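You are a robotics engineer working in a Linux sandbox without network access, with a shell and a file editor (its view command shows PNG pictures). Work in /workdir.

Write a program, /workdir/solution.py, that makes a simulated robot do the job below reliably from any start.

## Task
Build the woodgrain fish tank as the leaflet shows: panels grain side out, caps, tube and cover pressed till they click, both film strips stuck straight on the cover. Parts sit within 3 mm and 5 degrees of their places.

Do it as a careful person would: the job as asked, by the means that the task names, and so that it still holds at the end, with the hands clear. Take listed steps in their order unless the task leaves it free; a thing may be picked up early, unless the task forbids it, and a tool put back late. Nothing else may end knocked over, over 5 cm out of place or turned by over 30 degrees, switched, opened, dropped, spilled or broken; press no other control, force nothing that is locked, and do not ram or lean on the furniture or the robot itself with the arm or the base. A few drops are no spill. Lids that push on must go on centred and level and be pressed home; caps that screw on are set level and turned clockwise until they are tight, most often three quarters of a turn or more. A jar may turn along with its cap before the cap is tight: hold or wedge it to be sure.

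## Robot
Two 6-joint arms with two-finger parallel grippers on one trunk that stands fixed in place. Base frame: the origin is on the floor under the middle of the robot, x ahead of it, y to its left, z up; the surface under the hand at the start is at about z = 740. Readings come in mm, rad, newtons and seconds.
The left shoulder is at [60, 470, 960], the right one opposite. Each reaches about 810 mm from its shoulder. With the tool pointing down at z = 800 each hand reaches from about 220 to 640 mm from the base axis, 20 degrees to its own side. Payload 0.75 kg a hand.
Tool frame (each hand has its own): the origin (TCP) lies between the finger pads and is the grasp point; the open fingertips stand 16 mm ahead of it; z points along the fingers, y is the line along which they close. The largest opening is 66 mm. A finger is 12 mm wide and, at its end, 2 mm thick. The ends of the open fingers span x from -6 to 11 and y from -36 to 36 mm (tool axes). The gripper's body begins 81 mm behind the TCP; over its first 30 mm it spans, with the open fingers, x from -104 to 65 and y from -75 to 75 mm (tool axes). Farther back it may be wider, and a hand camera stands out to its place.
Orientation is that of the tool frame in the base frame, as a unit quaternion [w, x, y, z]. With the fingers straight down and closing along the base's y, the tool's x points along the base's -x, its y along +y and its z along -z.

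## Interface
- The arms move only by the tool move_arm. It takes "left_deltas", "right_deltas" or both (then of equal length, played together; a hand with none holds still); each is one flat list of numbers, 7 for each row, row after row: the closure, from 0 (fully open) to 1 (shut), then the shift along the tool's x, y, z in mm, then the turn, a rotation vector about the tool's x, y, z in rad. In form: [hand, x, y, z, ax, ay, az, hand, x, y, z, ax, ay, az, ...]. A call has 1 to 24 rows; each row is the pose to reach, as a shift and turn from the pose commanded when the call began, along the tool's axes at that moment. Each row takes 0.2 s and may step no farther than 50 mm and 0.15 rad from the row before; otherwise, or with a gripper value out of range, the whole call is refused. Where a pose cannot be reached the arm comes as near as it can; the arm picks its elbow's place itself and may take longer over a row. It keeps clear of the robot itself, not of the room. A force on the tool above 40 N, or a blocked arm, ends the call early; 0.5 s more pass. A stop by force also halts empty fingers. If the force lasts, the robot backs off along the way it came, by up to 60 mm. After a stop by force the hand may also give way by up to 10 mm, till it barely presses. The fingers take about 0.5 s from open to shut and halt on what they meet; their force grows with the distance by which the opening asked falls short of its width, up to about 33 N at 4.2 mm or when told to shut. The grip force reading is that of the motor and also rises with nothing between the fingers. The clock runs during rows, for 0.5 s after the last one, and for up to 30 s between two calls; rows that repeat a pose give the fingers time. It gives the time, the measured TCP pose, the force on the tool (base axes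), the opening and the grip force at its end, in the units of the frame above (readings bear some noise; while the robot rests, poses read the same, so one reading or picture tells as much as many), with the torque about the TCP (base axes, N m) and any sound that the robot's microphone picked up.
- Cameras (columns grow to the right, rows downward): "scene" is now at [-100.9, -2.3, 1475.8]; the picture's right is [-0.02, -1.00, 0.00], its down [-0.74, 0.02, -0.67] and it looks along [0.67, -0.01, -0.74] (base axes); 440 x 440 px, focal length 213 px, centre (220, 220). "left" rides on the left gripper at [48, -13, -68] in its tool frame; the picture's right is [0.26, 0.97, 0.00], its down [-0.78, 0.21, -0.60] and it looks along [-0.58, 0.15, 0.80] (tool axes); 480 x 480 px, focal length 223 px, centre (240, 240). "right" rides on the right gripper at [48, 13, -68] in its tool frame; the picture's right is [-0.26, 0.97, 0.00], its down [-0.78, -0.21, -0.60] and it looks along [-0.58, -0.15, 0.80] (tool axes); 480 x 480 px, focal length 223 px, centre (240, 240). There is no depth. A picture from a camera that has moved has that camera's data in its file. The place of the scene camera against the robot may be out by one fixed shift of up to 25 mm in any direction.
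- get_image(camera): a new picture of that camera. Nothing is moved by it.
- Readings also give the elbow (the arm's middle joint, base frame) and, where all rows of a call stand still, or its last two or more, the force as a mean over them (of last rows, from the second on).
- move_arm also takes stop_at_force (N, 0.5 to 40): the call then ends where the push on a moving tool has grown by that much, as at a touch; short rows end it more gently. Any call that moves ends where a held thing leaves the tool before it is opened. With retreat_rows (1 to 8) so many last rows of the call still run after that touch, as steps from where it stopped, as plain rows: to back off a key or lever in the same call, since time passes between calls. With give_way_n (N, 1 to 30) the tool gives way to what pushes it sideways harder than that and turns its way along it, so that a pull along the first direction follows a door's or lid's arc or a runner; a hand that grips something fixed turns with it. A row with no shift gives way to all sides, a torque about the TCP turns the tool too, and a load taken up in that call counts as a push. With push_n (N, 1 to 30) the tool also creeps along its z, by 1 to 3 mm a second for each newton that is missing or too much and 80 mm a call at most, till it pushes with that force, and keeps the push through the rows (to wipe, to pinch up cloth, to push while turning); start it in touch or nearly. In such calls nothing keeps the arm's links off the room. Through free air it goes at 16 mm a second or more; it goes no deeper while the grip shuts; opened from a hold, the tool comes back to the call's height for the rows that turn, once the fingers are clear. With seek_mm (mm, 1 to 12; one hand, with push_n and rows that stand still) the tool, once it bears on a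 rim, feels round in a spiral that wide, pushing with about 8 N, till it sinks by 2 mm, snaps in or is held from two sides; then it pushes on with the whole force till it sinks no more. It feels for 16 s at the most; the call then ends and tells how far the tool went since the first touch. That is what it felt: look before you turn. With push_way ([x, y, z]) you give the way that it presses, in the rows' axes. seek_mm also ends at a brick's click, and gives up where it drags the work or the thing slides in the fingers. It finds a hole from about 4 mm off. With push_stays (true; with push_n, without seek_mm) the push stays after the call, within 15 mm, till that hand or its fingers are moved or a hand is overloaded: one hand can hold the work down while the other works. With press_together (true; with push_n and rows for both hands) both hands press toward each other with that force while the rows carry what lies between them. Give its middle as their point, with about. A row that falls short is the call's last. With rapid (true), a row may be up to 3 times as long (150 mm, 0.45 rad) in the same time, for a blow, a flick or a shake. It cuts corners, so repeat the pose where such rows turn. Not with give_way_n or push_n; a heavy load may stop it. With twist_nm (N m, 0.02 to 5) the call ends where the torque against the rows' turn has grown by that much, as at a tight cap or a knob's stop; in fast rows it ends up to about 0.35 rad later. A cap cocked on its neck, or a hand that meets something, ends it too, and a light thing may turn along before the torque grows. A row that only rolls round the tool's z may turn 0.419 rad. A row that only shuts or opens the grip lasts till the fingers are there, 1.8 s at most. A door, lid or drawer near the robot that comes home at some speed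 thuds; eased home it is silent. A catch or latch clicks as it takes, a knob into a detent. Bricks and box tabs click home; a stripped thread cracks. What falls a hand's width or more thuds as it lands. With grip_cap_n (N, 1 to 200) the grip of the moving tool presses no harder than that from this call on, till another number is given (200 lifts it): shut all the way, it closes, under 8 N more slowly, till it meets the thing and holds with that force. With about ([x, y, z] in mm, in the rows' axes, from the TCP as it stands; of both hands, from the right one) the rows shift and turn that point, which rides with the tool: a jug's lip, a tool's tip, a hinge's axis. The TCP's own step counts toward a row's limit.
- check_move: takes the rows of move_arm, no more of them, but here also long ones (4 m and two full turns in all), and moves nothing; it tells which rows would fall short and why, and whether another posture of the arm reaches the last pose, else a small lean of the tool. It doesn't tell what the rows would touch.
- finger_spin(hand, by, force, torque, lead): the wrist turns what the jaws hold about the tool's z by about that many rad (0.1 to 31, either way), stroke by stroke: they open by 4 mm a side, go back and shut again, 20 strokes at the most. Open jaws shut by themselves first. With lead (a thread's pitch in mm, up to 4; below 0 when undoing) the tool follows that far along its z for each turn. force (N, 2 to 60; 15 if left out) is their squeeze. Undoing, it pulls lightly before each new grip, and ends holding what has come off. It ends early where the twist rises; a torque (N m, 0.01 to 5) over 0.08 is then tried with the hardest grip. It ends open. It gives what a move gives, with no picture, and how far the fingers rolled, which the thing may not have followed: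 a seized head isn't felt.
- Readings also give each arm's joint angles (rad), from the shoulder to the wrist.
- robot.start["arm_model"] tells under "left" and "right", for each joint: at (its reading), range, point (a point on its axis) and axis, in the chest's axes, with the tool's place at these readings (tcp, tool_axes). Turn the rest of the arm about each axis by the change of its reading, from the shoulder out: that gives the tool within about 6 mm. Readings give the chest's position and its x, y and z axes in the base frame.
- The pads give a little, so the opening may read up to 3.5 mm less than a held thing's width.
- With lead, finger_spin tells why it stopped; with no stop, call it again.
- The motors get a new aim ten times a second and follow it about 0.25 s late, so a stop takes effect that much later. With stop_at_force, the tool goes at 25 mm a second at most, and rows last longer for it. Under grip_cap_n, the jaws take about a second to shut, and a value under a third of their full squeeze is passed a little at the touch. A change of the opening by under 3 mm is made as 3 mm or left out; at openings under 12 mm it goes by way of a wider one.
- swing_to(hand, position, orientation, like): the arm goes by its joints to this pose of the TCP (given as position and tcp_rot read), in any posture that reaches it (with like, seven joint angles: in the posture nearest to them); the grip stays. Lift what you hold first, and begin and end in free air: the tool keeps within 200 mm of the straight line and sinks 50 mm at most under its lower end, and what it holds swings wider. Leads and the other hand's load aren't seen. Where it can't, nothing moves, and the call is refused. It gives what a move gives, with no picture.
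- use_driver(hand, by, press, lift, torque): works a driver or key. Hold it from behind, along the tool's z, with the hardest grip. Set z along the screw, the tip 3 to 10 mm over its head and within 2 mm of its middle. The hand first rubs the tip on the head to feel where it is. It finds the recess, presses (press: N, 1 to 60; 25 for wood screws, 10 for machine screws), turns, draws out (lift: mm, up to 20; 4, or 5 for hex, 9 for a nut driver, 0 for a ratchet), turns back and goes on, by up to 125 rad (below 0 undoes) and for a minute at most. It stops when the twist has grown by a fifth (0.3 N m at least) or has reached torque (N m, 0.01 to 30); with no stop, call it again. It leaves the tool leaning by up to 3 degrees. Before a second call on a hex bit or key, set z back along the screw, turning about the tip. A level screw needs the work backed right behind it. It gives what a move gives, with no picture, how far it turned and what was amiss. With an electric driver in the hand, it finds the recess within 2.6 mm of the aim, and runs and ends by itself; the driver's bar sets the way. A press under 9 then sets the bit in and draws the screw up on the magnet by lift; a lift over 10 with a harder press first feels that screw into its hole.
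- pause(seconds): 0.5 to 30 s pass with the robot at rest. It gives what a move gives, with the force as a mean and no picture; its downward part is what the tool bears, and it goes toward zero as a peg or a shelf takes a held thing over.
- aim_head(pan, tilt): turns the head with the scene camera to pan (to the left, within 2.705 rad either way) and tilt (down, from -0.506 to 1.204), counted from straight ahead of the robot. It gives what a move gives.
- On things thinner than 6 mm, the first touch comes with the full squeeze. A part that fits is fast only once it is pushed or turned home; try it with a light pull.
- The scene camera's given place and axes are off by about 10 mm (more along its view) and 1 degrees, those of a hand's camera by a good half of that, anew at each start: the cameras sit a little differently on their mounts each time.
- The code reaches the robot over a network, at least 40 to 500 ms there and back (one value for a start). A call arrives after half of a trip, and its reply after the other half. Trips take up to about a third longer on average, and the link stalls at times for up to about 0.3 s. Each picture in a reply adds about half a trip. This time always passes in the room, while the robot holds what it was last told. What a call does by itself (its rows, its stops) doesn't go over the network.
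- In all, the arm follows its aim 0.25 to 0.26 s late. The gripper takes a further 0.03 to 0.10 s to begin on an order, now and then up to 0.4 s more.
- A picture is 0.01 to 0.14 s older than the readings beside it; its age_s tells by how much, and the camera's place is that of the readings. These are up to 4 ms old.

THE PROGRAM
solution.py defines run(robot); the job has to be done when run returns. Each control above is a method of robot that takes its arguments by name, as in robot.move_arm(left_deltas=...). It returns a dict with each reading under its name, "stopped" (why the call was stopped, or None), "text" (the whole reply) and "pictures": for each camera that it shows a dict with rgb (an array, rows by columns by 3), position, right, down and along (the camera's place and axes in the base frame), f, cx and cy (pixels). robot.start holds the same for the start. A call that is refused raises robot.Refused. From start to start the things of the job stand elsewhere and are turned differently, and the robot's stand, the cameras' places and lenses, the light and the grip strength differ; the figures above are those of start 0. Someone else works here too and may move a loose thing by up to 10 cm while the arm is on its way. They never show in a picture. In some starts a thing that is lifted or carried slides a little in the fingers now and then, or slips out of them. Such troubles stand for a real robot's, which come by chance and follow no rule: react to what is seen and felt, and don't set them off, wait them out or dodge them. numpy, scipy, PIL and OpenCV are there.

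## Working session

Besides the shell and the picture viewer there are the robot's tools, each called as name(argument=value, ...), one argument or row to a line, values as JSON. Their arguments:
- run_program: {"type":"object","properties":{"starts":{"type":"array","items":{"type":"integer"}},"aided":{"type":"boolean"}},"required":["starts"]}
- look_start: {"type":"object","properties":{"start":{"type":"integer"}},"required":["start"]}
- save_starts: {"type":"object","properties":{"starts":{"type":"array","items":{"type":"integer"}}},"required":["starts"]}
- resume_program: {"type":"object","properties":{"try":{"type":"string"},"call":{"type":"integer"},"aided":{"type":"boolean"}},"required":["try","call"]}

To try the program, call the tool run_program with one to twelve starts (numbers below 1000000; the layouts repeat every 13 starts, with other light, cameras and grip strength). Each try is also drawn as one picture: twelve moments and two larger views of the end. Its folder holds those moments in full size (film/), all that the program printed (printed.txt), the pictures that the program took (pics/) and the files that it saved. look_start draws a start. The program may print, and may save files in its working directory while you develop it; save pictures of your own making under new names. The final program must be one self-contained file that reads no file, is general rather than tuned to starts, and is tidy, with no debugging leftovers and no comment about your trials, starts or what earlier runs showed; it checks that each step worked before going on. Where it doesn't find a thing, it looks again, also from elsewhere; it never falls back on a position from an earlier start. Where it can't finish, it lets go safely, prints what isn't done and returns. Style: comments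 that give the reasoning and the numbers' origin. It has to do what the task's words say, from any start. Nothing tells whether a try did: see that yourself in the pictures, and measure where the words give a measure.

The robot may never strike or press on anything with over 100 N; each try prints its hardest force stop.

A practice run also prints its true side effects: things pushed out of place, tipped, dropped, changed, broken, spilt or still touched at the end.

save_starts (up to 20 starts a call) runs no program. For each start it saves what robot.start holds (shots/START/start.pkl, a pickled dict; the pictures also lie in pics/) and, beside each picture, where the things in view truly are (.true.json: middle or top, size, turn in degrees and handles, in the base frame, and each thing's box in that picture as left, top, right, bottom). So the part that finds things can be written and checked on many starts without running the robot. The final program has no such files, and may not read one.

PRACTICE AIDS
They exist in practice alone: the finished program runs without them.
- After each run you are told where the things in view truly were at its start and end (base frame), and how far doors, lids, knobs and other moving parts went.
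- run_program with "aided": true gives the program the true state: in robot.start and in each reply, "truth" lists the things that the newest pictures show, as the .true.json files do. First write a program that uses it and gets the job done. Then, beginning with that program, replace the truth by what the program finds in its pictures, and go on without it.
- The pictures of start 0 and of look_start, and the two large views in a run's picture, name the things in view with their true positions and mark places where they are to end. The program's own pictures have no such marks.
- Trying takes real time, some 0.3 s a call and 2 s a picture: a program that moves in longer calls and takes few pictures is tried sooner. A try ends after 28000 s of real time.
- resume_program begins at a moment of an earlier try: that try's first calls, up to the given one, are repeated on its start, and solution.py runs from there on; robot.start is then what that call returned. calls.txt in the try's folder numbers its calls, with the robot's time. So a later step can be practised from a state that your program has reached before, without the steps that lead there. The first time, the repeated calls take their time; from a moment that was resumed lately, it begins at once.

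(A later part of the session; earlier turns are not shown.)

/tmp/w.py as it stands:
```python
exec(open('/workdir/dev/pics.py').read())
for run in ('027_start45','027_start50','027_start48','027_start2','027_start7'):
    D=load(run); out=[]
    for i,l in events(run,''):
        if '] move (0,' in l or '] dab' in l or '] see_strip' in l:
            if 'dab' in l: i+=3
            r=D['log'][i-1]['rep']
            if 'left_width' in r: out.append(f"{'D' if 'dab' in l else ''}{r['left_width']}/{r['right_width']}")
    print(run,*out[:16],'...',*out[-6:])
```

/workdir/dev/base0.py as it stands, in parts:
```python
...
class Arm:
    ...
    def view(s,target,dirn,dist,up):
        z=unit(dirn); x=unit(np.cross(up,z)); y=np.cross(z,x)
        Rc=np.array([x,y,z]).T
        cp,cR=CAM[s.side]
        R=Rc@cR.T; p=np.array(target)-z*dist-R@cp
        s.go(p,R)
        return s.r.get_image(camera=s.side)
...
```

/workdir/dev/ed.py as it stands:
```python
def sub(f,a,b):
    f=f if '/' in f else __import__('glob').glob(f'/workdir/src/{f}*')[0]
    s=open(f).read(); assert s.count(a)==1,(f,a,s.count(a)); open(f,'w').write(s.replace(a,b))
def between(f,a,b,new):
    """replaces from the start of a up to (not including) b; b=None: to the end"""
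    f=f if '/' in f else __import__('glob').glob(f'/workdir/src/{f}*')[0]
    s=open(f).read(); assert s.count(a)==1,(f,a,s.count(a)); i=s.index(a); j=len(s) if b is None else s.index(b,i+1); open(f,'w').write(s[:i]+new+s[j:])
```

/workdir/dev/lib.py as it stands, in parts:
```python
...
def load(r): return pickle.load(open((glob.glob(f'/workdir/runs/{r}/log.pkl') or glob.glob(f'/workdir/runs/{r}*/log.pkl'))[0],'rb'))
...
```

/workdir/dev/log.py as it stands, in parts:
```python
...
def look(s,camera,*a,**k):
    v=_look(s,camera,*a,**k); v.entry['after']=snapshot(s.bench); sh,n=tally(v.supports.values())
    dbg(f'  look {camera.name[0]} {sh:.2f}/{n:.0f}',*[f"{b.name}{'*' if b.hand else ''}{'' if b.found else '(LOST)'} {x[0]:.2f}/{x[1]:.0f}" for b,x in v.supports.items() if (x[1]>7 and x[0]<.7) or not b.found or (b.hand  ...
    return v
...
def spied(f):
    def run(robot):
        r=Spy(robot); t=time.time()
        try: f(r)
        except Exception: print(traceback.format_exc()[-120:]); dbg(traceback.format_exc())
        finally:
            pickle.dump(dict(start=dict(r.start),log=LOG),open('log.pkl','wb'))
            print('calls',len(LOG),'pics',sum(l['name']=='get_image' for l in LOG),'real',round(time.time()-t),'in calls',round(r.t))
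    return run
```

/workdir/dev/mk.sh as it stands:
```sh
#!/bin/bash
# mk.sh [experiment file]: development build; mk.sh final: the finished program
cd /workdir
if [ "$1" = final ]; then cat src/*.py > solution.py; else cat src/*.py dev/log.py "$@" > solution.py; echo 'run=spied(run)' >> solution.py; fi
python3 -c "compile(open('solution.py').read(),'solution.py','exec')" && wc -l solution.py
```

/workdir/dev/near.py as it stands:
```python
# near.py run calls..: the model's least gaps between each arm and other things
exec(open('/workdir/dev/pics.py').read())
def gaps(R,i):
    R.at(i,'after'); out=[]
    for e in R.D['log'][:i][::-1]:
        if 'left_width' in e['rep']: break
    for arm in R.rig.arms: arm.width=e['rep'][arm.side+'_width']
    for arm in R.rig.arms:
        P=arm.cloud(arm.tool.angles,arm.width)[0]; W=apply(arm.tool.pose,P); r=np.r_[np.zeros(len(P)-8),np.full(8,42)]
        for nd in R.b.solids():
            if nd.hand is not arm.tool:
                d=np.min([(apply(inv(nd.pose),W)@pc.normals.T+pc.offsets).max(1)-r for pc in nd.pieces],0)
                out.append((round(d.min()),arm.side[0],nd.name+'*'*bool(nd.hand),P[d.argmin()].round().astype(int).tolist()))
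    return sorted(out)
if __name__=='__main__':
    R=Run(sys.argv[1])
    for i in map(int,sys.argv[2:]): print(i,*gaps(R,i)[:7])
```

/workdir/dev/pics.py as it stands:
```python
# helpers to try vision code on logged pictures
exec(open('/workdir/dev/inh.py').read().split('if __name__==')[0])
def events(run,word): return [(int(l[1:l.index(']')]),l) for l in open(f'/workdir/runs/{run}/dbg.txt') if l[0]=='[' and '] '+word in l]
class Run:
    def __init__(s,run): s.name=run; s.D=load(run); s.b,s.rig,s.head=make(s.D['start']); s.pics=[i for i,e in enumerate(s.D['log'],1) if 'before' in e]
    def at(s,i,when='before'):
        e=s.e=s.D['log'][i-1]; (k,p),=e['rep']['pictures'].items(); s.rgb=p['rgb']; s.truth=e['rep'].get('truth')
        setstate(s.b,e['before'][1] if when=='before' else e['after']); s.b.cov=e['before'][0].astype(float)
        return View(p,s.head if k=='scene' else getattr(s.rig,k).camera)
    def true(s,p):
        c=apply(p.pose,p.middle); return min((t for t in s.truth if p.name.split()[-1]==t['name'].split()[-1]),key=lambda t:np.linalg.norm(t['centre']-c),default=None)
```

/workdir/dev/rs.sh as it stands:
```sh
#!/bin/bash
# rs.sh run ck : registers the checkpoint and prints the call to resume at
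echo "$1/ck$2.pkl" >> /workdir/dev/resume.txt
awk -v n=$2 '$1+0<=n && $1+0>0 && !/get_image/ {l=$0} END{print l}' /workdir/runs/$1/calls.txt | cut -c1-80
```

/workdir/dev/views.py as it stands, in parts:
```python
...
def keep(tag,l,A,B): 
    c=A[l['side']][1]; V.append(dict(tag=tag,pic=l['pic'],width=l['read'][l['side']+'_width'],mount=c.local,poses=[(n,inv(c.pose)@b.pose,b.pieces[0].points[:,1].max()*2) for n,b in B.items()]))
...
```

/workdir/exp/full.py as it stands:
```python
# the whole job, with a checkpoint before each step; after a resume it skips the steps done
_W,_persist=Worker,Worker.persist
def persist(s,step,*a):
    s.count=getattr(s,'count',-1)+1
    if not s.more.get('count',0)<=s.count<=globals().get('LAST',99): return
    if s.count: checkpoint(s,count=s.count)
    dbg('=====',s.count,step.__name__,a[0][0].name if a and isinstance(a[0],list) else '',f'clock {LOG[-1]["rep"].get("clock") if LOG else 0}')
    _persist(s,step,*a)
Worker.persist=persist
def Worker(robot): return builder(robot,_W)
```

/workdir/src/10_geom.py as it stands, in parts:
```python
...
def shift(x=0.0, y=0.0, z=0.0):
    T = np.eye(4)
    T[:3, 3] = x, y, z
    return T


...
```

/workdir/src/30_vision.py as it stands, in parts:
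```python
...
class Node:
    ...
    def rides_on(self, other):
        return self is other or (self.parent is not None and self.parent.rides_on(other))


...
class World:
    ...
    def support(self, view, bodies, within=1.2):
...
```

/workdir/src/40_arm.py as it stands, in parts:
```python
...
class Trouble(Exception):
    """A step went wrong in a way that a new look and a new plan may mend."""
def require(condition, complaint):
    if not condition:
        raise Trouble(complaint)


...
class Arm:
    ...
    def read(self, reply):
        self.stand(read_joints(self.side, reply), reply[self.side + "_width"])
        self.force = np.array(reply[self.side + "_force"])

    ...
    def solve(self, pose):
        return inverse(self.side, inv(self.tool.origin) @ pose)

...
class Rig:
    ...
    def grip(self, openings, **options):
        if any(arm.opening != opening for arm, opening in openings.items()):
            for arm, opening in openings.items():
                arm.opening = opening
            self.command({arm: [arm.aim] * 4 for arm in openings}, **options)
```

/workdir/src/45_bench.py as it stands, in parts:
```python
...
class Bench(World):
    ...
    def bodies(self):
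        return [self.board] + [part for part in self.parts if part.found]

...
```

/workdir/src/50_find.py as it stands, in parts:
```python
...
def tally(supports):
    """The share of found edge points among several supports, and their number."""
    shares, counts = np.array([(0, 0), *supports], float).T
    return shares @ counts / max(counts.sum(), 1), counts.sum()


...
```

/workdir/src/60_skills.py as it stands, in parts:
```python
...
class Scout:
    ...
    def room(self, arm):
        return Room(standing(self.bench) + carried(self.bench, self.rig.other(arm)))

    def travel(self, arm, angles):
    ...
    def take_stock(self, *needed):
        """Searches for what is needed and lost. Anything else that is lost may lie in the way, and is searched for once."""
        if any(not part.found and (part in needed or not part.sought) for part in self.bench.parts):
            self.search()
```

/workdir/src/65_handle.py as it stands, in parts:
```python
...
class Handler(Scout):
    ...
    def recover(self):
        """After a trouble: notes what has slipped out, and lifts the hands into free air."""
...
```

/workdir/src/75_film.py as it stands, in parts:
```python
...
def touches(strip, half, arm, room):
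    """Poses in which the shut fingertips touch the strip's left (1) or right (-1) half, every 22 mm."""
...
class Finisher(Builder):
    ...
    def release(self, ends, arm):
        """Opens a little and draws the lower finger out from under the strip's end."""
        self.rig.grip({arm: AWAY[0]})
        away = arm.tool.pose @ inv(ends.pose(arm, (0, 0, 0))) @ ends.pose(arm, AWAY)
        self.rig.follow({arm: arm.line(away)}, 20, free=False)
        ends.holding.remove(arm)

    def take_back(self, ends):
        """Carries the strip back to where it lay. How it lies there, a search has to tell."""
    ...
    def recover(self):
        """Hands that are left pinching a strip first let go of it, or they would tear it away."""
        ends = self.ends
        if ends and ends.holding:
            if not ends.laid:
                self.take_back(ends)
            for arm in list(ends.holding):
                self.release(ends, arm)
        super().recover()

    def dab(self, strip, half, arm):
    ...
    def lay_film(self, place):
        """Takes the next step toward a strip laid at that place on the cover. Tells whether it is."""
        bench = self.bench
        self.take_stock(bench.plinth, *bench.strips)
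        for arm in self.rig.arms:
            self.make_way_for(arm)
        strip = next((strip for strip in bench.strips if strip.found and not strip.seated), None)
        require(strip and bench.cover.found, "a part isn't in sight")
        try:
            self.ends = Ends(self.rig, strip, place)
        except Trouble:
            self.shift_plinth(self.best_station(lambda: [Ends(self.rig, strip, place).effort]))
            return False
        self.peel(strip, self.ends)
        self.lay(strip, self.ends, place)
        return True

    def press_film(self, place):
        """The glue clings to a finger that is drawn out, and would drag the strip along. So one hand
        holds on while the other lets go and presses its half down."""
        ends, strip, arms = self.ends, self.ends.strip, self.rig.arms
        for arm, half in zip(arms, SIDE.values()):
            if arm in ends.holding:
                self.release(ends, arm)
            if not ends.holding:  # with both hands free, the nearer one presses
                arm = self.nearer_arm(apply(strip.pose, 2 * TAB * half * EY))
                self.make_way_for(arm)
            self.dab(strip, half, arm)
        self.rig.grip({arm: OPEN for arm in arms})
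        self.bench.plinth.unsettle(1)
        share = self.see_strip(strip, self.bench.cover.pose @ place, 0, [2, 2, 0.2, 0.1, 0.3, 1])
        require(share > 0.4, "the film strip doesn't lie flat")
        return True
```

View /workdir/v/a.png

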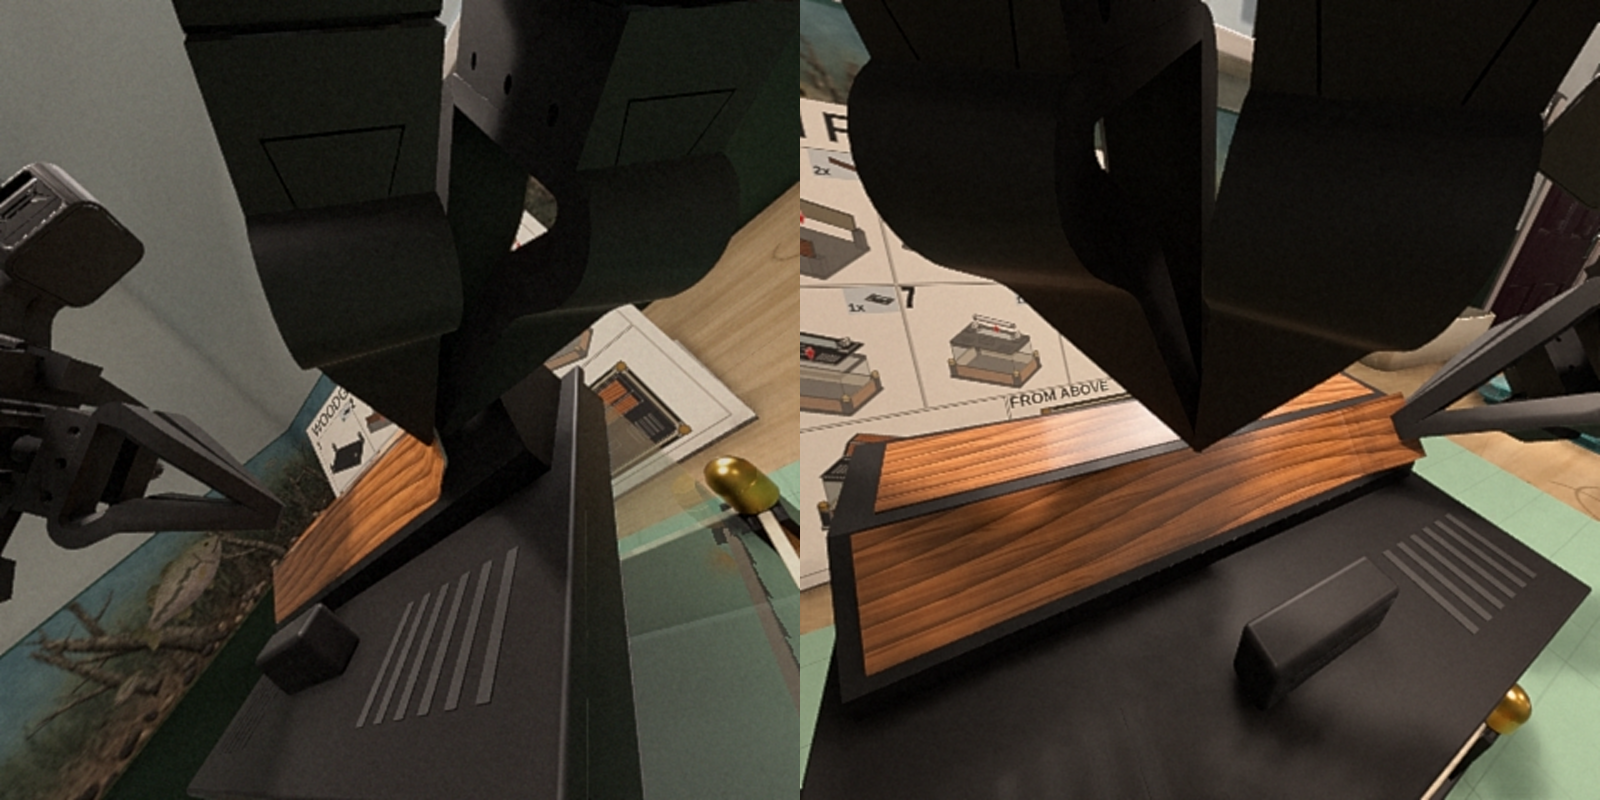

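```bash
cd /workdir; grep -E "TROUBLE|>>" runs/047_start*/dbg.txt | grep -v "no room for a hand" | grep -v "heard: snap" | cut -c6-170 | head -40; cat > /tmp/sc.py <<'EOF'
exec(open('/workdir/dev/w.py').read())
import json
R=Run('047_start191'); R.at(557,'after'); b=R.b
for p in b.parts: p.seated=p is not b.plinth and p.rides_on(b.plinth)
j=json.load(open('runs/048_start191/pics/620_scene.json')); print(j)
EOF
python /tmp/sc.py; grep -l "look s" runs/04[0-7]*/dbg.txt | while read f; do awk -v f=$f '/===== 1[3-8]/{p=1} p&&/look s/{print f,$0}' $f; done | cut -c1-160 | head
```

```text
047_start174/dbg.txt:[166] TROUBLE the cap needed a closer look
047_start191/dbg.txt:[398]   >> stopped in row 6 (right hand): the held thing left the tool; the commanded pose is now the measured one | heard: thud
047_start191/dbg.txt:[398] TROUBLE stopped on the way
047_start191/dbg.txt:[563]   >> stopped in row 10 (right hand): the force on the tool passed its limit at 82 N (the readings are from after the stop); the commanded 
047_start191/dbg.txt:[563] TROUBLE stopped on the way
047_start191/dbg.txt:[596] TROUBLE the film strip doesn't lie flat
047_start191/dbg.txt:[623] TROUBLE the film strip doesn't lie flat
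047_start191/dbg.txt:[649] TROUBLE the film strip doesn't lie flat
047_start191/dbg.txt:[677] TROUBLE the film strip doesn't lie flat
047_start191/dbg.txt:[705] TROUBLE the film strip doesn't lie flat
047_start191/dbg.txt:[732] TROUBLE the film strip doesn't lie flat
047_start191/dbg.txt:[733] TROUBLE the film strip doesn't lie flat
047_start192/dbg.txt:[259] TROUBLE the cap needed a closer look
{'position': [-104.6, 6.9, 1471.1], 'right': [0.0664, -0.9978, 0.0], 'down': [-0.766, -0.051, -0.6408], 'along': [0.6394, 0.0426, -0.7677], 'f': 180.9, 'cx': 220.0, 'cy': 220.0, 'age_s': 0.133}
runs/040_start139/dbg.txt [434]   look s 0.95/155
runs/040_start142/dbg.txt [448]   look s 0.93/191 long panel 0.22/9
runs/042_start152/dbg.txt [716]   look s 0.79/159 plinth 0.59/22 long panel 0.38/8 film strip 0.55/11
runs/042_start152/dbg.txt [758]   look s 0.89/139
runs/047_start191/dbg.txt [402]   look s 0.97/164
```

```bash
cd /workdir; cat > /tmp/sc.py <<'EOF'
exec(open('/workdir/dev/w.py').read())
def trial(run,pic,state):
    R=Run(run); b=R.b; R.at(state,'after'); keep={p:(p.parent,p.local) for p in b.hood.group}
    v=R.at(pic)
    for p,(par,loc) in keep.items(): p.put(par,loc,SEATED); p.found=True
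    for p in b.parts: p.seated=p is not b.plinth and p.rides_on(b.plinth)
    s=b.fit(v,b.bodies()); print(run,pic,[f'{p.name} {s[p][0]:.2f}/{s[p][1]:.0f}' for p in b.hood.group],np.round(tally(s[p] for p in b.hood.group),2))
trial('047_start191',402,557)
trial('042_start152',716,716)
trial('042_start152',758,758)
EOF
python /tmp/sc.py; awk -F'[][]' '$2>=392 && $2<=410' runs/047_start191/dbg.txt | cut -c1-150 | head
```

```text
047_start191 402 ['hood 1.00/6', 'cover 0.00/2', 'film strip 0.00/0', 'film strip 0.45/11', 'tube 0.00/0'] [ 0.6 19. ]
042_start152 716 ['hood 0.25/4', 'cover 0.00/2', 'tube 0.00/0'] [0.2 6. ]
042_start152 758 ['hood 0.29/7', 'cover 0.33/3', 'tube 0.00/0'] [ 0.3 10. ]
[395] clasp True width 55.1 off [-0.4  0.  -0.9  0.  -0.2  0. ] 
[397]   look r 0.99/419 cover* 0.99/226
[397] plan_route cover right 0.9 at [ -0. -23.  12.] dir [ 0.   0.6 -0.8] to [503.  43. 883.] 
[397] insert right
[398]   >> stopped in row 6 (right hand): the held thing left the tool; the commanded pose is now the measured one | heard: thud
[398] TROUBLE stopped on the way
[401] search
[402]   look s 0.97/164
[404]   look l 0.93/585 cap 0.60/10
[406]   look l 0.90/680 cap 0.64/11
```

```bash
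cd /workdir; for f in runs/04[0-7]*/dbg.txt runs/03[5-8]*/dbg.txt; do awk -v f=$f '/lay_film/{p=1} p&&/look [lr]/{ if (match($0,/hood(\(LOST\))? 0\.[0-6][0-9]\/[0-9]+/)) print substr(f,6,12), $1, substr($0,RSTART,RLENGTH)}' $f; done | sort -k4 | head -30
```

```text
047_start191 [595] hood(LOST) 0.00/0
042_start152 [769] hood 0.00/10
035_start102 [621] hood 0.00/12
035_start97/ [642] hood 0.06/17
042_start152 [763] hood 0.07/27
043_start160 [566] hood 0.08/12
042_start152 [727] hood 0.09/11
047_start122 [520] hood 0.10/58
037_start113 [506] hood 0.13/15
042_start152 [761] hood 0.17/46
043_start152 [568] hood 0.20/10
037_start106 [450] hood 0.21/19
042_start152 [767] hood 0.23/35
035_start96/ [762] hood 0.34/29
042_start152 [725] hood 0.36/36
037_start117 [541] hood 0.44/27
042_start152 [688] hood 0.46/13
038_start120 [635] hood 0.50/8
042_start152 [660] hood 0.50/8
044_start173 [576] hood 0.52/21
042_start152 [719] hood 0.55/49
037_start109 [584] hood 0.56/39
046_start179 [517] hood 0.57/23
044_start171 [596] hood 0.57/60
042_start152 [721] hood 0.59/27
044_start175 [638] hood 0.61/57
042_start152 [692] hood 0.62/13
044_start171 [556] hood 0.62/26
044_start171 [562] hood 0.62/26
047_start192 [585] hood 0.62/8
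```

```bash
cd /workdir; cat > /tmp/sc.py <<'EOF'
exec(open('/workdir/dev/w.py').read())
import re
for run in sys.argv[1:]:
    R=Run(run); b=R.b; out=[]
    for l in open(f'runs/{run}/dbg.txt'):
        m=re.match(r'\[(\d+)\] see_strip',l)
        if not m: continue
        S=[]
        for i in (int(m[1])-1,int(m[1])):
            v=R.at(i,'after')
            for p in b.parts: p.seated=p is not b.plinth and p.rides_on(b.plinth)
            s=b.support(v,b.bodies()); S+=[s[p] for p in b.hood.group]
        out.append('%.2f/%.0f'%tally(S))
    print(run,*out)
EOF
python /tmp/sc.py 047_start{122,174,187,190,191,192,193,194} 044_start{171,173,175} 042_start152
```

```text
047_start122 0.65/188 0.65/185 0.54/158 0.50/105 0.85/132 0.79/224
047_start174 0.52/184 0.71/189 0.62/202 0.48/90 0.70/93 0.92/303
047_start187 0.73/197 0.66/178 0.80/180 0.57/92 0.92/63 0.52/94 0.69/102 0.99/247
047_start190 0.74/198 0.77/225 0.82/213 0.50/102 0.84/114 0.98/102
047_start191 0.72/194 0.71/223 0.78/202 0.76/225 0.91/201 0.00/0 0.14/56 0.00/99 0.01/72 0.00/68 0.03/60
047_start192 0.66/194 0.80/203 0.82/114 0.73/203 0.94/188 0.94/342
047_start193 0.54/180 0.83/203 0.92/91 0.75/210 0.81/178 0.94/325
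047_start194 0.47/247 0.79/213 0.72/93 0.58/104 0.67/118 0.97/346
044_start171 0.67/179 0.59/196 0.61/109 0.72/212 0.82/206 0.73/357
044_start173 0.64/206 0.58/224 0.75/218 0.53/109 0.72/130 0.73/196
044_start175 0.67/199 0.75/206 0.81/96 0.47/105 0.88/134 0.89/365
042_start152 0.38/201 0.42/143 0.28/178 0.73/194 0.32/183 0.67/198 0.28/176 0.55/199
```

```bash
cd /workdir; cat > /tmp/e.py <<'EOF'
exec(open('/workdir/dev/ed.py').read())
sub('75','''        ends = self.ends
        if ends and ends.holding:
            if not ends.laid:
                self.take_back(ends)
            for arm in list(ends.holding):
                self.release(ends, arm)
        super().recover()
''','''        ends, hood = self.ends, self.bench.hood
        if ends:
            if ends.holding and not ends.laid:
                self.take_back(ends)
            for arm in list(ends.holding):
                self.release(ends, arm)
            # The hood only rests on the tank, so a jolt may have taken it off. Black on black, it shows half its edges.
            views = [self.look(arm.camera) for arm in self.rig.arms]
            share, count = tally(view.supports[part] for view in views for part in hood.group)
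            hood.seated &= share > 0.3 or count < 40
        super().recover()

    def require_hood(self):
        require(self.bench.hood.found and self.bench.hood.seated, "the hood isn't on the tank")
''')
sub('75','''        require(strip and bench.cover.found, "a part isn't in sight")
''','''        require(strip, "the film strip isn't in sight")
        self.require_hood()
''')
sub('75','''        ends, strip, arms = self.ends, self.ends.strip, self.rig.arms
''','''        ends, strip, arms = self.ends, self.ends.strip, self.rig.arms
        if not ends.holding:
            self.take_stock(self.bench.plinth)
        self.require_hood()
''')
sub('dev/log.py',"'in calls',round(r.t))","'in calls',round(r.t),'MB',__import__('resource').getrusage(0).ru_maxrss//1024)")
EOF
python /tmp/e.py; cat > exp/jolt.py <<'EOF'
# a trouble in the first press of each strip, to try the recovery
_dab,JOLTED=Finisher.dab,[]
def dab(s,strip,half,arm):
    if strip not in JOLTED:
        JOLTED.append(strip); s.rig.grip({arm:0.0})
        s.travel(arm,arm.solve(shift(z=25)@touches(strip,half,arm,s.room(arm))[0])); raise Trouble('injected')
    _dab(s,strip,half,arm)
Finisher.dab=dab
EOF
dev/mk.sh exp/jolt.py exp/full.py; grep -n "===== 1[578]" runs/047_start191/dbg.txt; ls runs/047_start191/ck*; dev/rs.sh 047_start191 516
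```

```text
2794 solution.py
374:[444] ===== 15 lay_film  clock None
419:[516] ===== 17 lay_film  clock None
457:[558] ===== 18 press_film  clock 1192.7
runs/047_start191/ck131.pkl
runs/047_start191/ck160.pkl
runs/047_start191/ck201.pkl
runs/047_start191/ck232.pkl
runs/047_start191/ck264.pkl
runs/047_start191/ck29.pkl
runs/047_start191/ck295.pkl
runs/047_start191/ck321.pkl
runs/047_start191/ck354.pkl
runs/047_start191/ck386.pkl
runs/047_start191/ck40.pkl
runs/047_start191/ck444.pkl
runs/047_start191/ck485.pkl
runs/047_start191/ck516.pkl
runs/047_start191/ck558.pkl
runs/047_start191/ck66.pkl
runs/047_start191/ck733.pkl
runs/047_start191/ck90.pkl
514 1100.3 s move_arm
```

```bash
cd /workdir; sed -i 's/if strip not in JOLTED:/if strip not in JOLTED and int(s.first["pictures"]["scene"]["f"]*10)%3==0:/' exp/jolt.py; dev/mk.sh exp/jolt.py exp/full.py; tar czf bak/22.tgz src dev exp
```

```text
2794 solution.py
```

run_program(
  starts=[191,195,196,197,198,199,201,202,203],
  aided=true,
)

```text
start 191: the program ran to its end; ended at 1293 s after 601 calls; force stops 0; side effects: none; picture: runs/049_start191/film.png
truly, at the start (base frame, mm): fish tank plinth middle [483.0, 58.0, 777.0], turned 87.0 degrees; long woodgrain panel middle [395.0, 324.0, 777.0], turned -90.0 degrees; long woodgrain panel middle [433.0, 324.0, 777.0], turned -90.0 degrees; short woodgrain panel middle [319.0, 324.0, 777.0], turned -90.0 degrees; short woodgrain panel middle [357.0, 324.0, 777.0], turned -90.0 degrees; small clear tank middle [538.0, 313.0, 809.0], turned -90.0 degrees; small tank hood middle [538.0, -257.0, 764.0], turned -90.0 degrees; small woodgrain film strip middle [309.0, 44.0, 772.0], turned -90.0 degrees; small woodgrain film strip middle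 [364.0, 44.0, 772.0], turned -90.0 degrees; corner cap middle [287.0, -153.0, 758.0], turned 79.0 degrees; corner cap middle [385.0, -129.0, 758.0], turned 89.0 degrees; corner cap middle [566.0, -88.0, 758.0], turned 179.0 degrees; corner cap middle [439.0, -131.0, 758.0], turned 167.0 degrees; lamp tube middle [333.0, -256.0, 768.0], turned -90.0 degrees; light cover middle [415.0, -256.0, 764.0], turned -90.0 degrees; waxed film block middle [337.0, 44.0, 761.0], turned -90.0 degrees
truly, at the end (base frame, mm): fish tank plinth middle [481.0, 31.0, 777.0], turned 93.0 degrees; long woodgrain panel middle [548.0, 34.0, 777.0], turned 93.0 degrees; long woodgrain panel middle [414.0, 28.0, 777.0], turned -87.0 degrees; short woodgrain panel middle [487.0, -76.0, 777.0], turned 3.0 degrees; short woodgrain panel middle [475.0, 138.0, 777.0], turned -177.0 degrees; small clear tank middle [482.0, 30.0, 817.0], turned -87.0 degrees; small tank hood middle [483.0, 30.0, 887.0], turned -87.0 degrees; small woodgrain film strip middle [524.0, 33.0, 912.0], turned -86.0 degrees; small woodgrain film strip middle [495.0, 31.0, 900.0], turned -87.0 degrees; corner cap middle [555.0, -73.0, 807.0], turned 14.0 degrees; corner cap middle [408.0, 134.0, 807.0], turned 170.0 degrees; light cover middle [513.0, 32.0, 896.0], turned -87.0 degrees; wooden panel stand middle [378.0, 324.0, 758.0], turned -90.0 degrees; wooden tube rest middle [335.0, -256.0, 761.0], turned -91.0 degrees; folded teal t-shirt middle [479.0, -719.0, 769.0], turned -89.0 degrees; folded teal t-shirt middle [496.0, -714.0, 749.0], turned -91.0 degrees
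The fish tank is built.
calls 601 pics 157 real 1449 in calls 1208 MB 551

start 195: the program ran to its end; ended at 1124 s after 575 calls; force stops 0; side effects: none; picture: runs/049_start195/film.png
truly, at the start (base frame, mm): fish tank plinth middle [509.0, 30.0, 777.0], turned -90.0 degrees; long woodgrain panel middle [394.0, 280.0, 777.0], turned -90.0 degrees; long woodgrain panel middle [432.0, 280.0, 777.0], turned -90.0 degrees; short woodgrain panel middle [318.0, 280.0, 777.0], turned -90.0 degrees; short woodgrain panel middle [356.0, 280.0, 777.0], turned -90.0 degrees; small clear tank middle [537.0, 270.0, 809.0], turned -90.0 degrees; small tank hood middle [530.0, -344.0, 764.0], turned 92.0 degrees; small woodgrain film strip middle [310.0, 0.0, 772.0], turned -90.0 degrees; small woodgrain film strip middle [365.0, 0.0, 772.0], turned -90.0 degrees; corner cap middle [318.0, 111.0, 758.0], turned -24.0 degrees; corner cap middle [344.0, -188.0, 758.0], turned -176.0 degrees; corner cap middle [697.0, -268.0, 749.0], turned 96.0 degrees; corner cap middle [374.0, -146.0, 758.0], turned 137.0 degrees; lamp tube middle [335.0, -300.0, 768.0], turned -90.0 degrees; light cover middle [401.0, -342.0, 764.0], turned 88.0 degrees; waxed film block middle [338.0, 0.0, 761.0], turned -90.0 degrees
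truly, at the end (base frame, mm): fish tank plinth middle [469.0, -11.0, 777.0], turned -91.0 degrees; long woodgrain panel middle [402.0, -10.0, 777.0], turned -91.0 degrees; short woodgrain panel middle [471.0, 95.0, 777.0], turned 179.0 degrees; short woodgrain panel middle [468.0, -118.0, 777.0], turned -1.0 degrees; small clear tank middle [469.0, -11.0, 817.0], turned -91.0 degrees; small tank hood middle [469.0, -12.0, 887.0], turned -91.0 degrees; small woodgrain film strip middle [510.0, -12.0, 912.0], turned -91.0 degrees; small woodgrain film strip middle [482.0, -12.0, 901.0], turned -91.0 degrees; light cover middle [499.0, -12.0, 896.0], turned -90.0 degrees; wooden tube rest middle [336.0, -300.0, 761.0], turned -90.0 degrees; wooden panel stand middle [376.0, 280.0, 758.0], turned -90.0 degrees
The fish tank is built.
calls 575 pics 145 real 1338 in calls 1113 MB 490

start 196: the program ran to its end; ended at 1295 s after 605 calls; force stops 0; side effects: none; picture: runs/049_start196/film.png
truly, at the start (base frame, mm): fish tank plinth middle [548.0, 47.0, 777.0], turned -89.0 degrees; long woodgrain panel middle [439.0, 326.0, 777.0], turned -89.0 degrees; long woodgrain panel middle [477.0, 326.0, 777.0], turned -89.0 degrees; short woodgrain panel middle [363.0, 325.0, 777.0], turned -89.0 degrees; short woodgrain panel middle [401.0, 326.0, 777.0], turned -89.0 degrees; small clear tank middle [582.0, 318.0, 809.0], turned -89.0 degrees; small tank hood middle [630.0, -256.0, 764.0], turned -10.0 degrees; small woodgrain film strip middle [358.0, 45.0, 772.0], turned -89.0 degrees; small woodgrain film strip middle [413.0, 46.0, 772.0], turned -89.0 degrees; corner cap middle [366.0, -59.0, 758.0], turned -95.0 degrees; corner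 cap middle [420.0, -128.0, 758.0], turned 9.0 degrees; corner cap middle [455.0, -133.0, 758.0], turned -104.0 degrees; corner cap middle [580.0, -110.0, 758.0], turned 71.0 degrees; lamp tube middle [386.0, -254.0, 768.0], turned -89.0 degrees; light cover middle [468.0, -334.0, 764.0], turned -88.0 degrees; wooden tube rest middle [386.0, -254.0, 761.0], turned -89.0 degrees
truly, at the end (base frame, mm): fish tank plinth middle [516.0, 22.0, 777.0], turned -89.0 degrees; long woodgrain panel middle [583.0, 23.0, 777.0], turned 91.0 degrees; long woodgrain panel middle [450.0, 21.0, 777.0], turned -89.0 degrees; short woodgrain panel middle [516.0, 128.0, 777.0], turned -179.0 degrees; short woodgrain panel middle [517.0, -85.0, 777.0], turned 1.0 degrees; small clear tank middle [517.0, 22.0, 817.0], turned -89.0 degrees; small tank hood middle [518.0, 21.0, 887.0], turned -89.0 degrees; small woodgrain film strip middle [560.0, 22.0, 912.0], turned -89.0 degrees; small woodgrain film strip middle [531.0, 22.0, 901.0], turned -89.0 degrees; corner cap middle [448.0, 129.0, 807.0], turned -58.0 degrees; light cover middle [548.0, 22.0, 896.0], turned -90.0 degrees; wooden panel stand middle [420.0, 326.0, 758.0], turned -89.0 degrees; wooden tube rest middle [387.0, -255.0, 761.0], turned -90.0 degrees; folded teal t-shirt middle [529.0, -719.0, 769.0], turned -89.0 degrees
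The fish tank is built.
calls 605 pics 151 real 1539 in calls 1190 MB 435

start 197: the program ran to its end; ended at 1212 s after 583 calls; force stops 0; side effects: none; picture: runs/049_start197/film.png
truly, at the start (base frame, mm): fish tank plinth middle [500.0, 50.0, 777.0], turned -90.0 degrees; long woodgrain panel middle [394.0, 330.0, 777.0], turned -90.0 degrees; long woodgrain panel middle [432.0, 330.0, 777.0], turned -90.0 degrees; short woodgrain panel middle [318.0, 330.0, 777.0], turned -90.0 degrees; short woodgrain panel middle [356.0, 330.0, 777.0], turned -90.0 degrees; small clear tank middle [537.0, 320.0, 809.0], turned -90.0 degrees; small tank hood middle [540.0, -250.0, 764.0], turned -90.0 degrees; small woodgrain film strip middle [310.0, 50.0, 772.0], turned -90.0 degrees; small woodgrain film strip middle [365.0, 50.0, 772.0], turned -90.0 degrees; corner cap middle [366.0, 191.0, 758.0], turned 52.0 degrees; corner cap middle [359.0, -83.0, 758.0], turned 98.0 degrees; corner cap middle [415.0, -102.0, 758.0], turned -90.0 degrees; corner cap middle [364.0, -127.0, 758.0], turned 159.0 degrees; lamp tube middle [335.0, -250.0, 768.0], turned -90.0 degrees; light cover middle [417.0, -250.0, 764.0], turned -90.0 degrees; waxed film block middle [338.0, 50.0, 761.0], turned -90.0 degrees
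truly, at the end (base frame, mm): fish tank plinth middle [474.0, 33.0, 777.0], turned -91.0 degrees; long woodgrain panel middle [407.0, 34.0, 777.0], turned -91.0 degrees; short woodgrain panel middle [472.0, -74.0, 777.0], turned -1.0 degrees; short woodgrain panel middle [475.0, 141.0, 777.0], turned 179.0 degrees; small clear tank middle [475.0, 33.0, 817.0], turned -91.0 degrees; small tank hood middle [475.0, 32.0, 887.0], turned -91.0 degrees; small woodgrain film strip middle [517.0, 32.0, 911.0], turned -91.0 degrees; small woodgrain film strip middle [489.0, 30.0, 901.0], turned -91.0 degrees; corner cap middle [408.0, 142.0, 807.0], turned -171.0 degrees; light cover middle [505.0, 31.0, 896.0], turned -91.0 degrees; wooden panel stand middle [375.0, 330.0, 758.0], turned -90.0 degrees; wooden tube rest middle [337.0, -250.0, 761.0], turned -91.0 degrees; folded teal t-shirt middle [479.0, -719.0, 769.0], turned -89.0 degrees; folded teal t-shirt middle [496.0, -714.0, 749.0], turned -91.0 degrees
The fish tank is built.
calls 583 pics 150 real 1436 in calls 1196 MB 501

start 198: the program did not end by itself; ended at 1450 s after 601 calls; force stops 0; side effects: the physics blew up; pressed on wall with the arm or base; pressed on aquarium with the arm or base; picture: runs/049_start198/film.png
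truly, at the start (base frame, mm): fish tank plinth middle [546.0, 25.0, 777.0], turned -81.0 degrees; long woodgrain panel middle [444.0, 280.0, 777.0], turned -90.0 degrees; long woodgrain panel middle [482.0, 280.0, 777.0], turned -90.0 degrees; short woodgrain panel middle [368.0, 280.0, 777.0], turned -90.0 degrees; short woodgrain panel middle [406.0, 280.0, 777.0], turned -90.0 degrees; small clear tank middle [587.0, 270.0, 809.0], turned -90.0 degrees; small tank hood middle [676.0, -338.0, 763.0], turned -94.0 degrees; small woodgrain film strip middle [360.0, 0.0, 772.0], turned -90.0 degrees; small woodgrain film strip middle [415.0, 0.0, 772.0], turned -90.0 degrees; corner cap middle [384.0, 86.0, 758.0], turned -150.0 degrees; corner cap middle [561.0, -138.0, 758.0], turned 163.0 degrees; corner cap middle [519.0, -217.0, 758.0], turned 96.0 degrees; corner cap middle [592.0, -173.0, 758.0], turned 12.0 degrees; lamp tube middle [385.0, -300.0, 768.0], turned -90.0 degrees; light cover middle [467.0, -300.0, 764.0], turned -90.0 degrees; waxed film block middle [388.0, 0.0, 761.0], turned -90.0 degrees

start 199: the program ran to its end; ended at 1219 s after 555 calls; force stops 0; side effects: none; picture: runs/049_start199/film.png
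truly, at the start (base frame, mm): fish tank plinth middle [534.0, 95.0, 777.0], turned -90.0 degrees; long woodgrain panel middle [394.0, 380.0, 777.0], turned -90.0 degrees; long woodgrain panel middle [432.0, 380.0, 777.0], turned -90.0 degrees; short woodgrain panel middle [318.0, 380.0, 777.0], turned -90.0 degrees; short woodgrain panel middle [356.0, 380.0, 777.0], turned -90.0 degrees; small clear tank middle [537.0, 370.0, 809.0], turned -90.0 degrees; small tank hood middle [589.0, -282.0, 764.0], turned -117.0 degrees; small woodgrain film strip middle [310.0, 100.0, 772.0], turned -90.0 degrees; small woodgrain film strip middle [365.0, 100.0, 772.0], turned -90.0 degrees; corner cap middle [336.0, 9.0, 758.0], turned -164.0 degrees; corner cap middle [550.0, -68.0, 758.0], turned 78.0 degrees; corner cap middle [587.0, -45.0, 758.0], turned -172.0 degrees; corner cap middle [433.0, -65.0, 758.0], turned -135.0 degrees; lamp tube middle [335.0, -200.0, 768.0], turned -90.0 degrees; light cover middle [417.0, -200.0, 764.0], turned -90.0 degrees; waxed film block middle [337.0, 100.0, 761.0], turned -90.0 degrees
truly, at the end (base frame, mm): fish tank plinth middle [471.0, 87.0, 777.0], turned -90.0 degrees; long woodgrain panel middle [404.0, 87.0, 777.0], turned -90.0 degrees; small clear tank middle [471.0, 86.0, 817.0], turned -90.0 degrees; small tank hood middle [471.0, 86.0, 887.0], turned -91.0 degrees; small woodgrain film strip middle [513.0, 86.0, 912.0], turned -90.0 degrees; small woodgrain film strip middle [484.0, 88.0, 900.0], turned -91.0 degrees; light cover middle [501.0, 86.0, 896.0], turned -91.0 degrees; wooden panel stand middle [375.0, 380.0, 758.0], turned -90.0 degrees; wooden tube rest middle [336.0, -200.0, 761.0], turned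 -90.0 degrees; folded teal t-shirt middle [479.0, -669.0, 769.0], turned -89.0 degrees; folded teal t-shirt middle [496.0, -664.0, 749.0], turned -91.0 degrees
The fish tank is built.
calls 555 pics 141 real 1430 in calls 1176 MB 484

start 201: the program ran to its end; ended at 1464 s after 649 calls; force stops 0; side effects: none; picture: runs/049_start201/film.png
truly, at the start (base frame, mm): fish tank plinth middle [545.0, 19.0, 777.0], turned -85.0 degrees; long woodgrain panel middle [444.0, 280.0, 777.0], turned -90.0 degrees; long woodgrain panel middle [482.0, 280.0, 777.0], turned -90.0 degrees; short woodgrain panel middle [368.0, 280.0, 777.0], turned -90.0 degrees; short woodgrain panel middle [406.0, 280.0, 777.0], turned -90.0 degrees; small clear tank middle [587.0, 270.0, 809.0], turned -90.0 degrees; small tank hood middle [627.0, -358.0, 764.0], turned 102.0 degrees; small woodgrain film strip middle [360.0, 0.0, 772.0], turned -90.0 degrees; small woodgrain film strip middle [415.0, 0.0, 772.0], turned -90.0 degrees; corner cap middle [327.0, -169.0, 758.0], turned -146.0 degrees; corner cap middle [559.0, -188.0, 758.0], turned -172.0 degrees; corner cap middle [492.0, -154.0, 758.0], turned 127.0 degrees; corner cap middle [618.0, -175.0, 758.0], turned -91.0 degrees; lamp tube middle [385.0, -300.0, 768.0], turned -90.0 degrees; light cover middle [467.0, -300.0, 764.0], turned -90.0 degrees; wooden tube rest middle [385.0, -300.0, 761.0], turned -90.0 degrees
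truly, at the end (base frame, mm): fish tank plinth middle [527.0, -30.0, 777.0], turned -96.0 degrees; long woodgrain panel middle [460.0, -24.0, 777.0], turned -96.0 degrees; short woodgrain panel middle [516.0, -137.0, 777.0], turned -6.0 degrees; short woodgrain panel middle [538.0, 76.0, 777.0], turned 174.0 degrees; small clear tank middle [527.0, -31.0, 817.0], turned -96.0 degrees; small tank hood middle [527.0, -32.0, 887.0], turned -96.0 degrees; small woodgrain film strip middle [569.0, -35.0, 911.0], turned -96.0 degrees; small woodgrain film strip middle [539.0, -34.0, 900.0], turned -96.0 degrees; corner cap middle [471.0, 84.0, 807.0], turned 166.0 degrees; corner cap middle [449.0, -130.0, 807.0], turned -163.0 degrees; light cover middle [557.0, -35.0, 896.0], turned -96.0 degrees; wooden tube rest middle [386.0, -300.0, 761.0], turned -90.0 degrees; wooden panel stand middle [424.0, 281.0, 758.0], turned -89.0 degrees
The fish tank is built.
calls 649 pics 158 real 1715 in calls 1362 MB 518

start 202: the program ran to its end; ended at 1134 s after 586 calls; force stops 0; side effects: none; picture: runs/049_start202/film.png
truly, at the start (base frame, mm): fish tank plinth middle [531.0, 50.0, 777.0], turned -94.0 degrees; long woodgrain panel middle [394.0, 330.0, 777.0], turned -90.0 degrees; long woodgrain panel middle [432.0, 330.0, 777.0], turned -90.0 degrees; short woodgrain panel middle [318.0, 330.0, 777.0], turned -90.0 degrees; short woodgrain panel middle [356.0, 330.0, 777.0], turned -90.0 degrees; small clear tank middle [537.0, 320.0, 809.0], turned -90.0 degrees; small tank hood middle [572.0, -307.0, 764.0], turned -83.0 degrees; small woodgrain film strip middle [310.0, 50.0, 772.0], turned -90.0 degrees; small woodgrain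 film strip middle [365.0, 50.0, 772.0], turned -90.0 degrees; corner cap middle [276.0, -162.0, 758.0], turned -51.0 degrees; corner cap middle [478.0, -156.0, 758.0], turned 42.0 degrees; corner cap middle [544.0, -163.0, 758.0], turned 115.0 degrees; corner cap middle [501.0, -98.0, 758.0], turned -176.0 degrees; lamp tube middle [335.0, -250.0, 768.0], turned -90.0 degrees; light cover middle [417.0, -250.0, 764.0], turned -90.0 degrees; waxed film block middle [337.0, 50.0, 761.0], turned -90.0 degrees
truly, at the end (base frame, mm): fish tank plinth middle [475.0, 37.0, 777.0], turned -91.0 degrees; long woodgrain panel middle [542.0, 36.0, 777.0], turned 89.0 degrees; long woodgrain panel middle [409.0, 38.0, 777.0], turned -91.0 degrees; short woodgrain panel middle [473.0, -69.0, 777.0], turned -1.0 degrees; short woodgrain panel middle [477.0, 144.0, 777.0], turned 179.0 degrees; small clear tank middle [476.0, 36.0, 817.0], turned -91.0 degrees; small tank hood middle [476.0, 35.0, 887.0], turned -91.0 degrees; small woodgrain film strip middle [517.0, 34.0, 912.0], turned -92.0 degrees; small woodgrain film strip middle [488.0, 35.0, 900.0], turned -92.0 degrees; corner cap middle [410.0, 146.0, 807.0], turned -161.0 degrees; light cover middle [506.0, 35.0, 896.0], turned -92.0 degrees; wooden panel stand middle [376.0, 330.0, 758.0], turned -90.0 degrees; wooden tube rest middle [338.0, -249.0, 761.0], turned -92.0 degrees; folded teal t-shirt middle [479.0, -719.0, 769.0], turned -89.0 degrees; folded teal t-shirt middle [496.0, -714.0, 749.0], turned -91.0 degrees
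The fish tank is built.
calls 586 pics 150 real 1348 in calls 1139 MB 502

start 203: the program ran to its end; ended at 1166 s after 580 calls; force stops 0; side effects: none; picture: runs/049_start203/film.png
truly, at the start (base frame, mm): fish tank plinth middle [565.0, 31.0, 777.0], turned 88.0 degrees; long woodgrain panel middle [444.0, 330.0, 777.0], turned -90.0 degrees; long woodgrain panel middle [482.0, 330.0, 777.0], turned -90.0 degrees; short woodgrain panel middle [368.0, 330.0, 777.0], turned -90.0 degrees; short woodgrain panel middle [406.0, 330.0, 777.0], turned -90.0 degrees; small clear tank middle [587.0, 320.0, 809.0], turned -90.0 degrees; small tank hood middle [612.0, -297.0, 764.0], turned -96.0 degrees; small woodgrain film strip middle [360.0, 50.0, 772.0], turned -90.0 degrees; small woodgrain film strip middle [415.0, 50.0, 772.0], turned -90.0 degrees; corner cap middle [373.0, -40.0, 758.0], turned -10.0 degrees; corner cap middle [415.0, -102.0, 758.0], turned -90.0 degrees; corner cap middle [615.0, -139.0, 758.0], turned 172.0 degrees; corner cap middle [576.0, -116.0, 758.0], turned 153.0 degrees; lamp tube middle [385.0, -250.0, 768.0], turned -90.0 degrees; light cover middle [467.0, -250.0, 764.0], turned -90.0 degrees; wooden tube rest middle [385.0, -250.0, 761.0], turned -90.0 degrees
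truly, at the end (base frame, mm): fish tank plinth middle [524.0, 42.0, 777.0], turned 92.0 degrees; long woodgrain panel middle [457.0, 40.0, 777.0], turned -88.0 degrees; short woodgrain panel middle [521.0, 148.0, 777.0], turned -178.0 degrees; short woodgrain panel middle [527.0, -65.0, 777.0], turned 2.0 degrees; small clear tank middle [525.0, 43.0, 817.0], turned -88.0 degrees; small tank hood middle [524.0, 42.0, 887.0], turned -88.0 degrees; small woodgrain film strip middle [565.0, 43.0, 912.0], turned -87.0 degrees; small woodgrain film strip middle [538.0, 43.0, 902.0], turned -88.0 degrees; corner cap middle [453.0, 147.0, 807.0], turned 140.0 degrees; light cover middle [554.0, 43.0, 896.0], turned -88.0 degrees; wooden panel stand middle [424.0, 331.0, 758.0], turned -90.0 degrees; wooden tube rest middle [386.0, -250.0, 761.0], turned -90.0 degrees; folded teal t-shirt middle [529.0, -719.0, 769.0], turned -89.0 degrees
The fish tank is built.
calls 580 pics 149 real 1454 in calls 1114 MB 498
```

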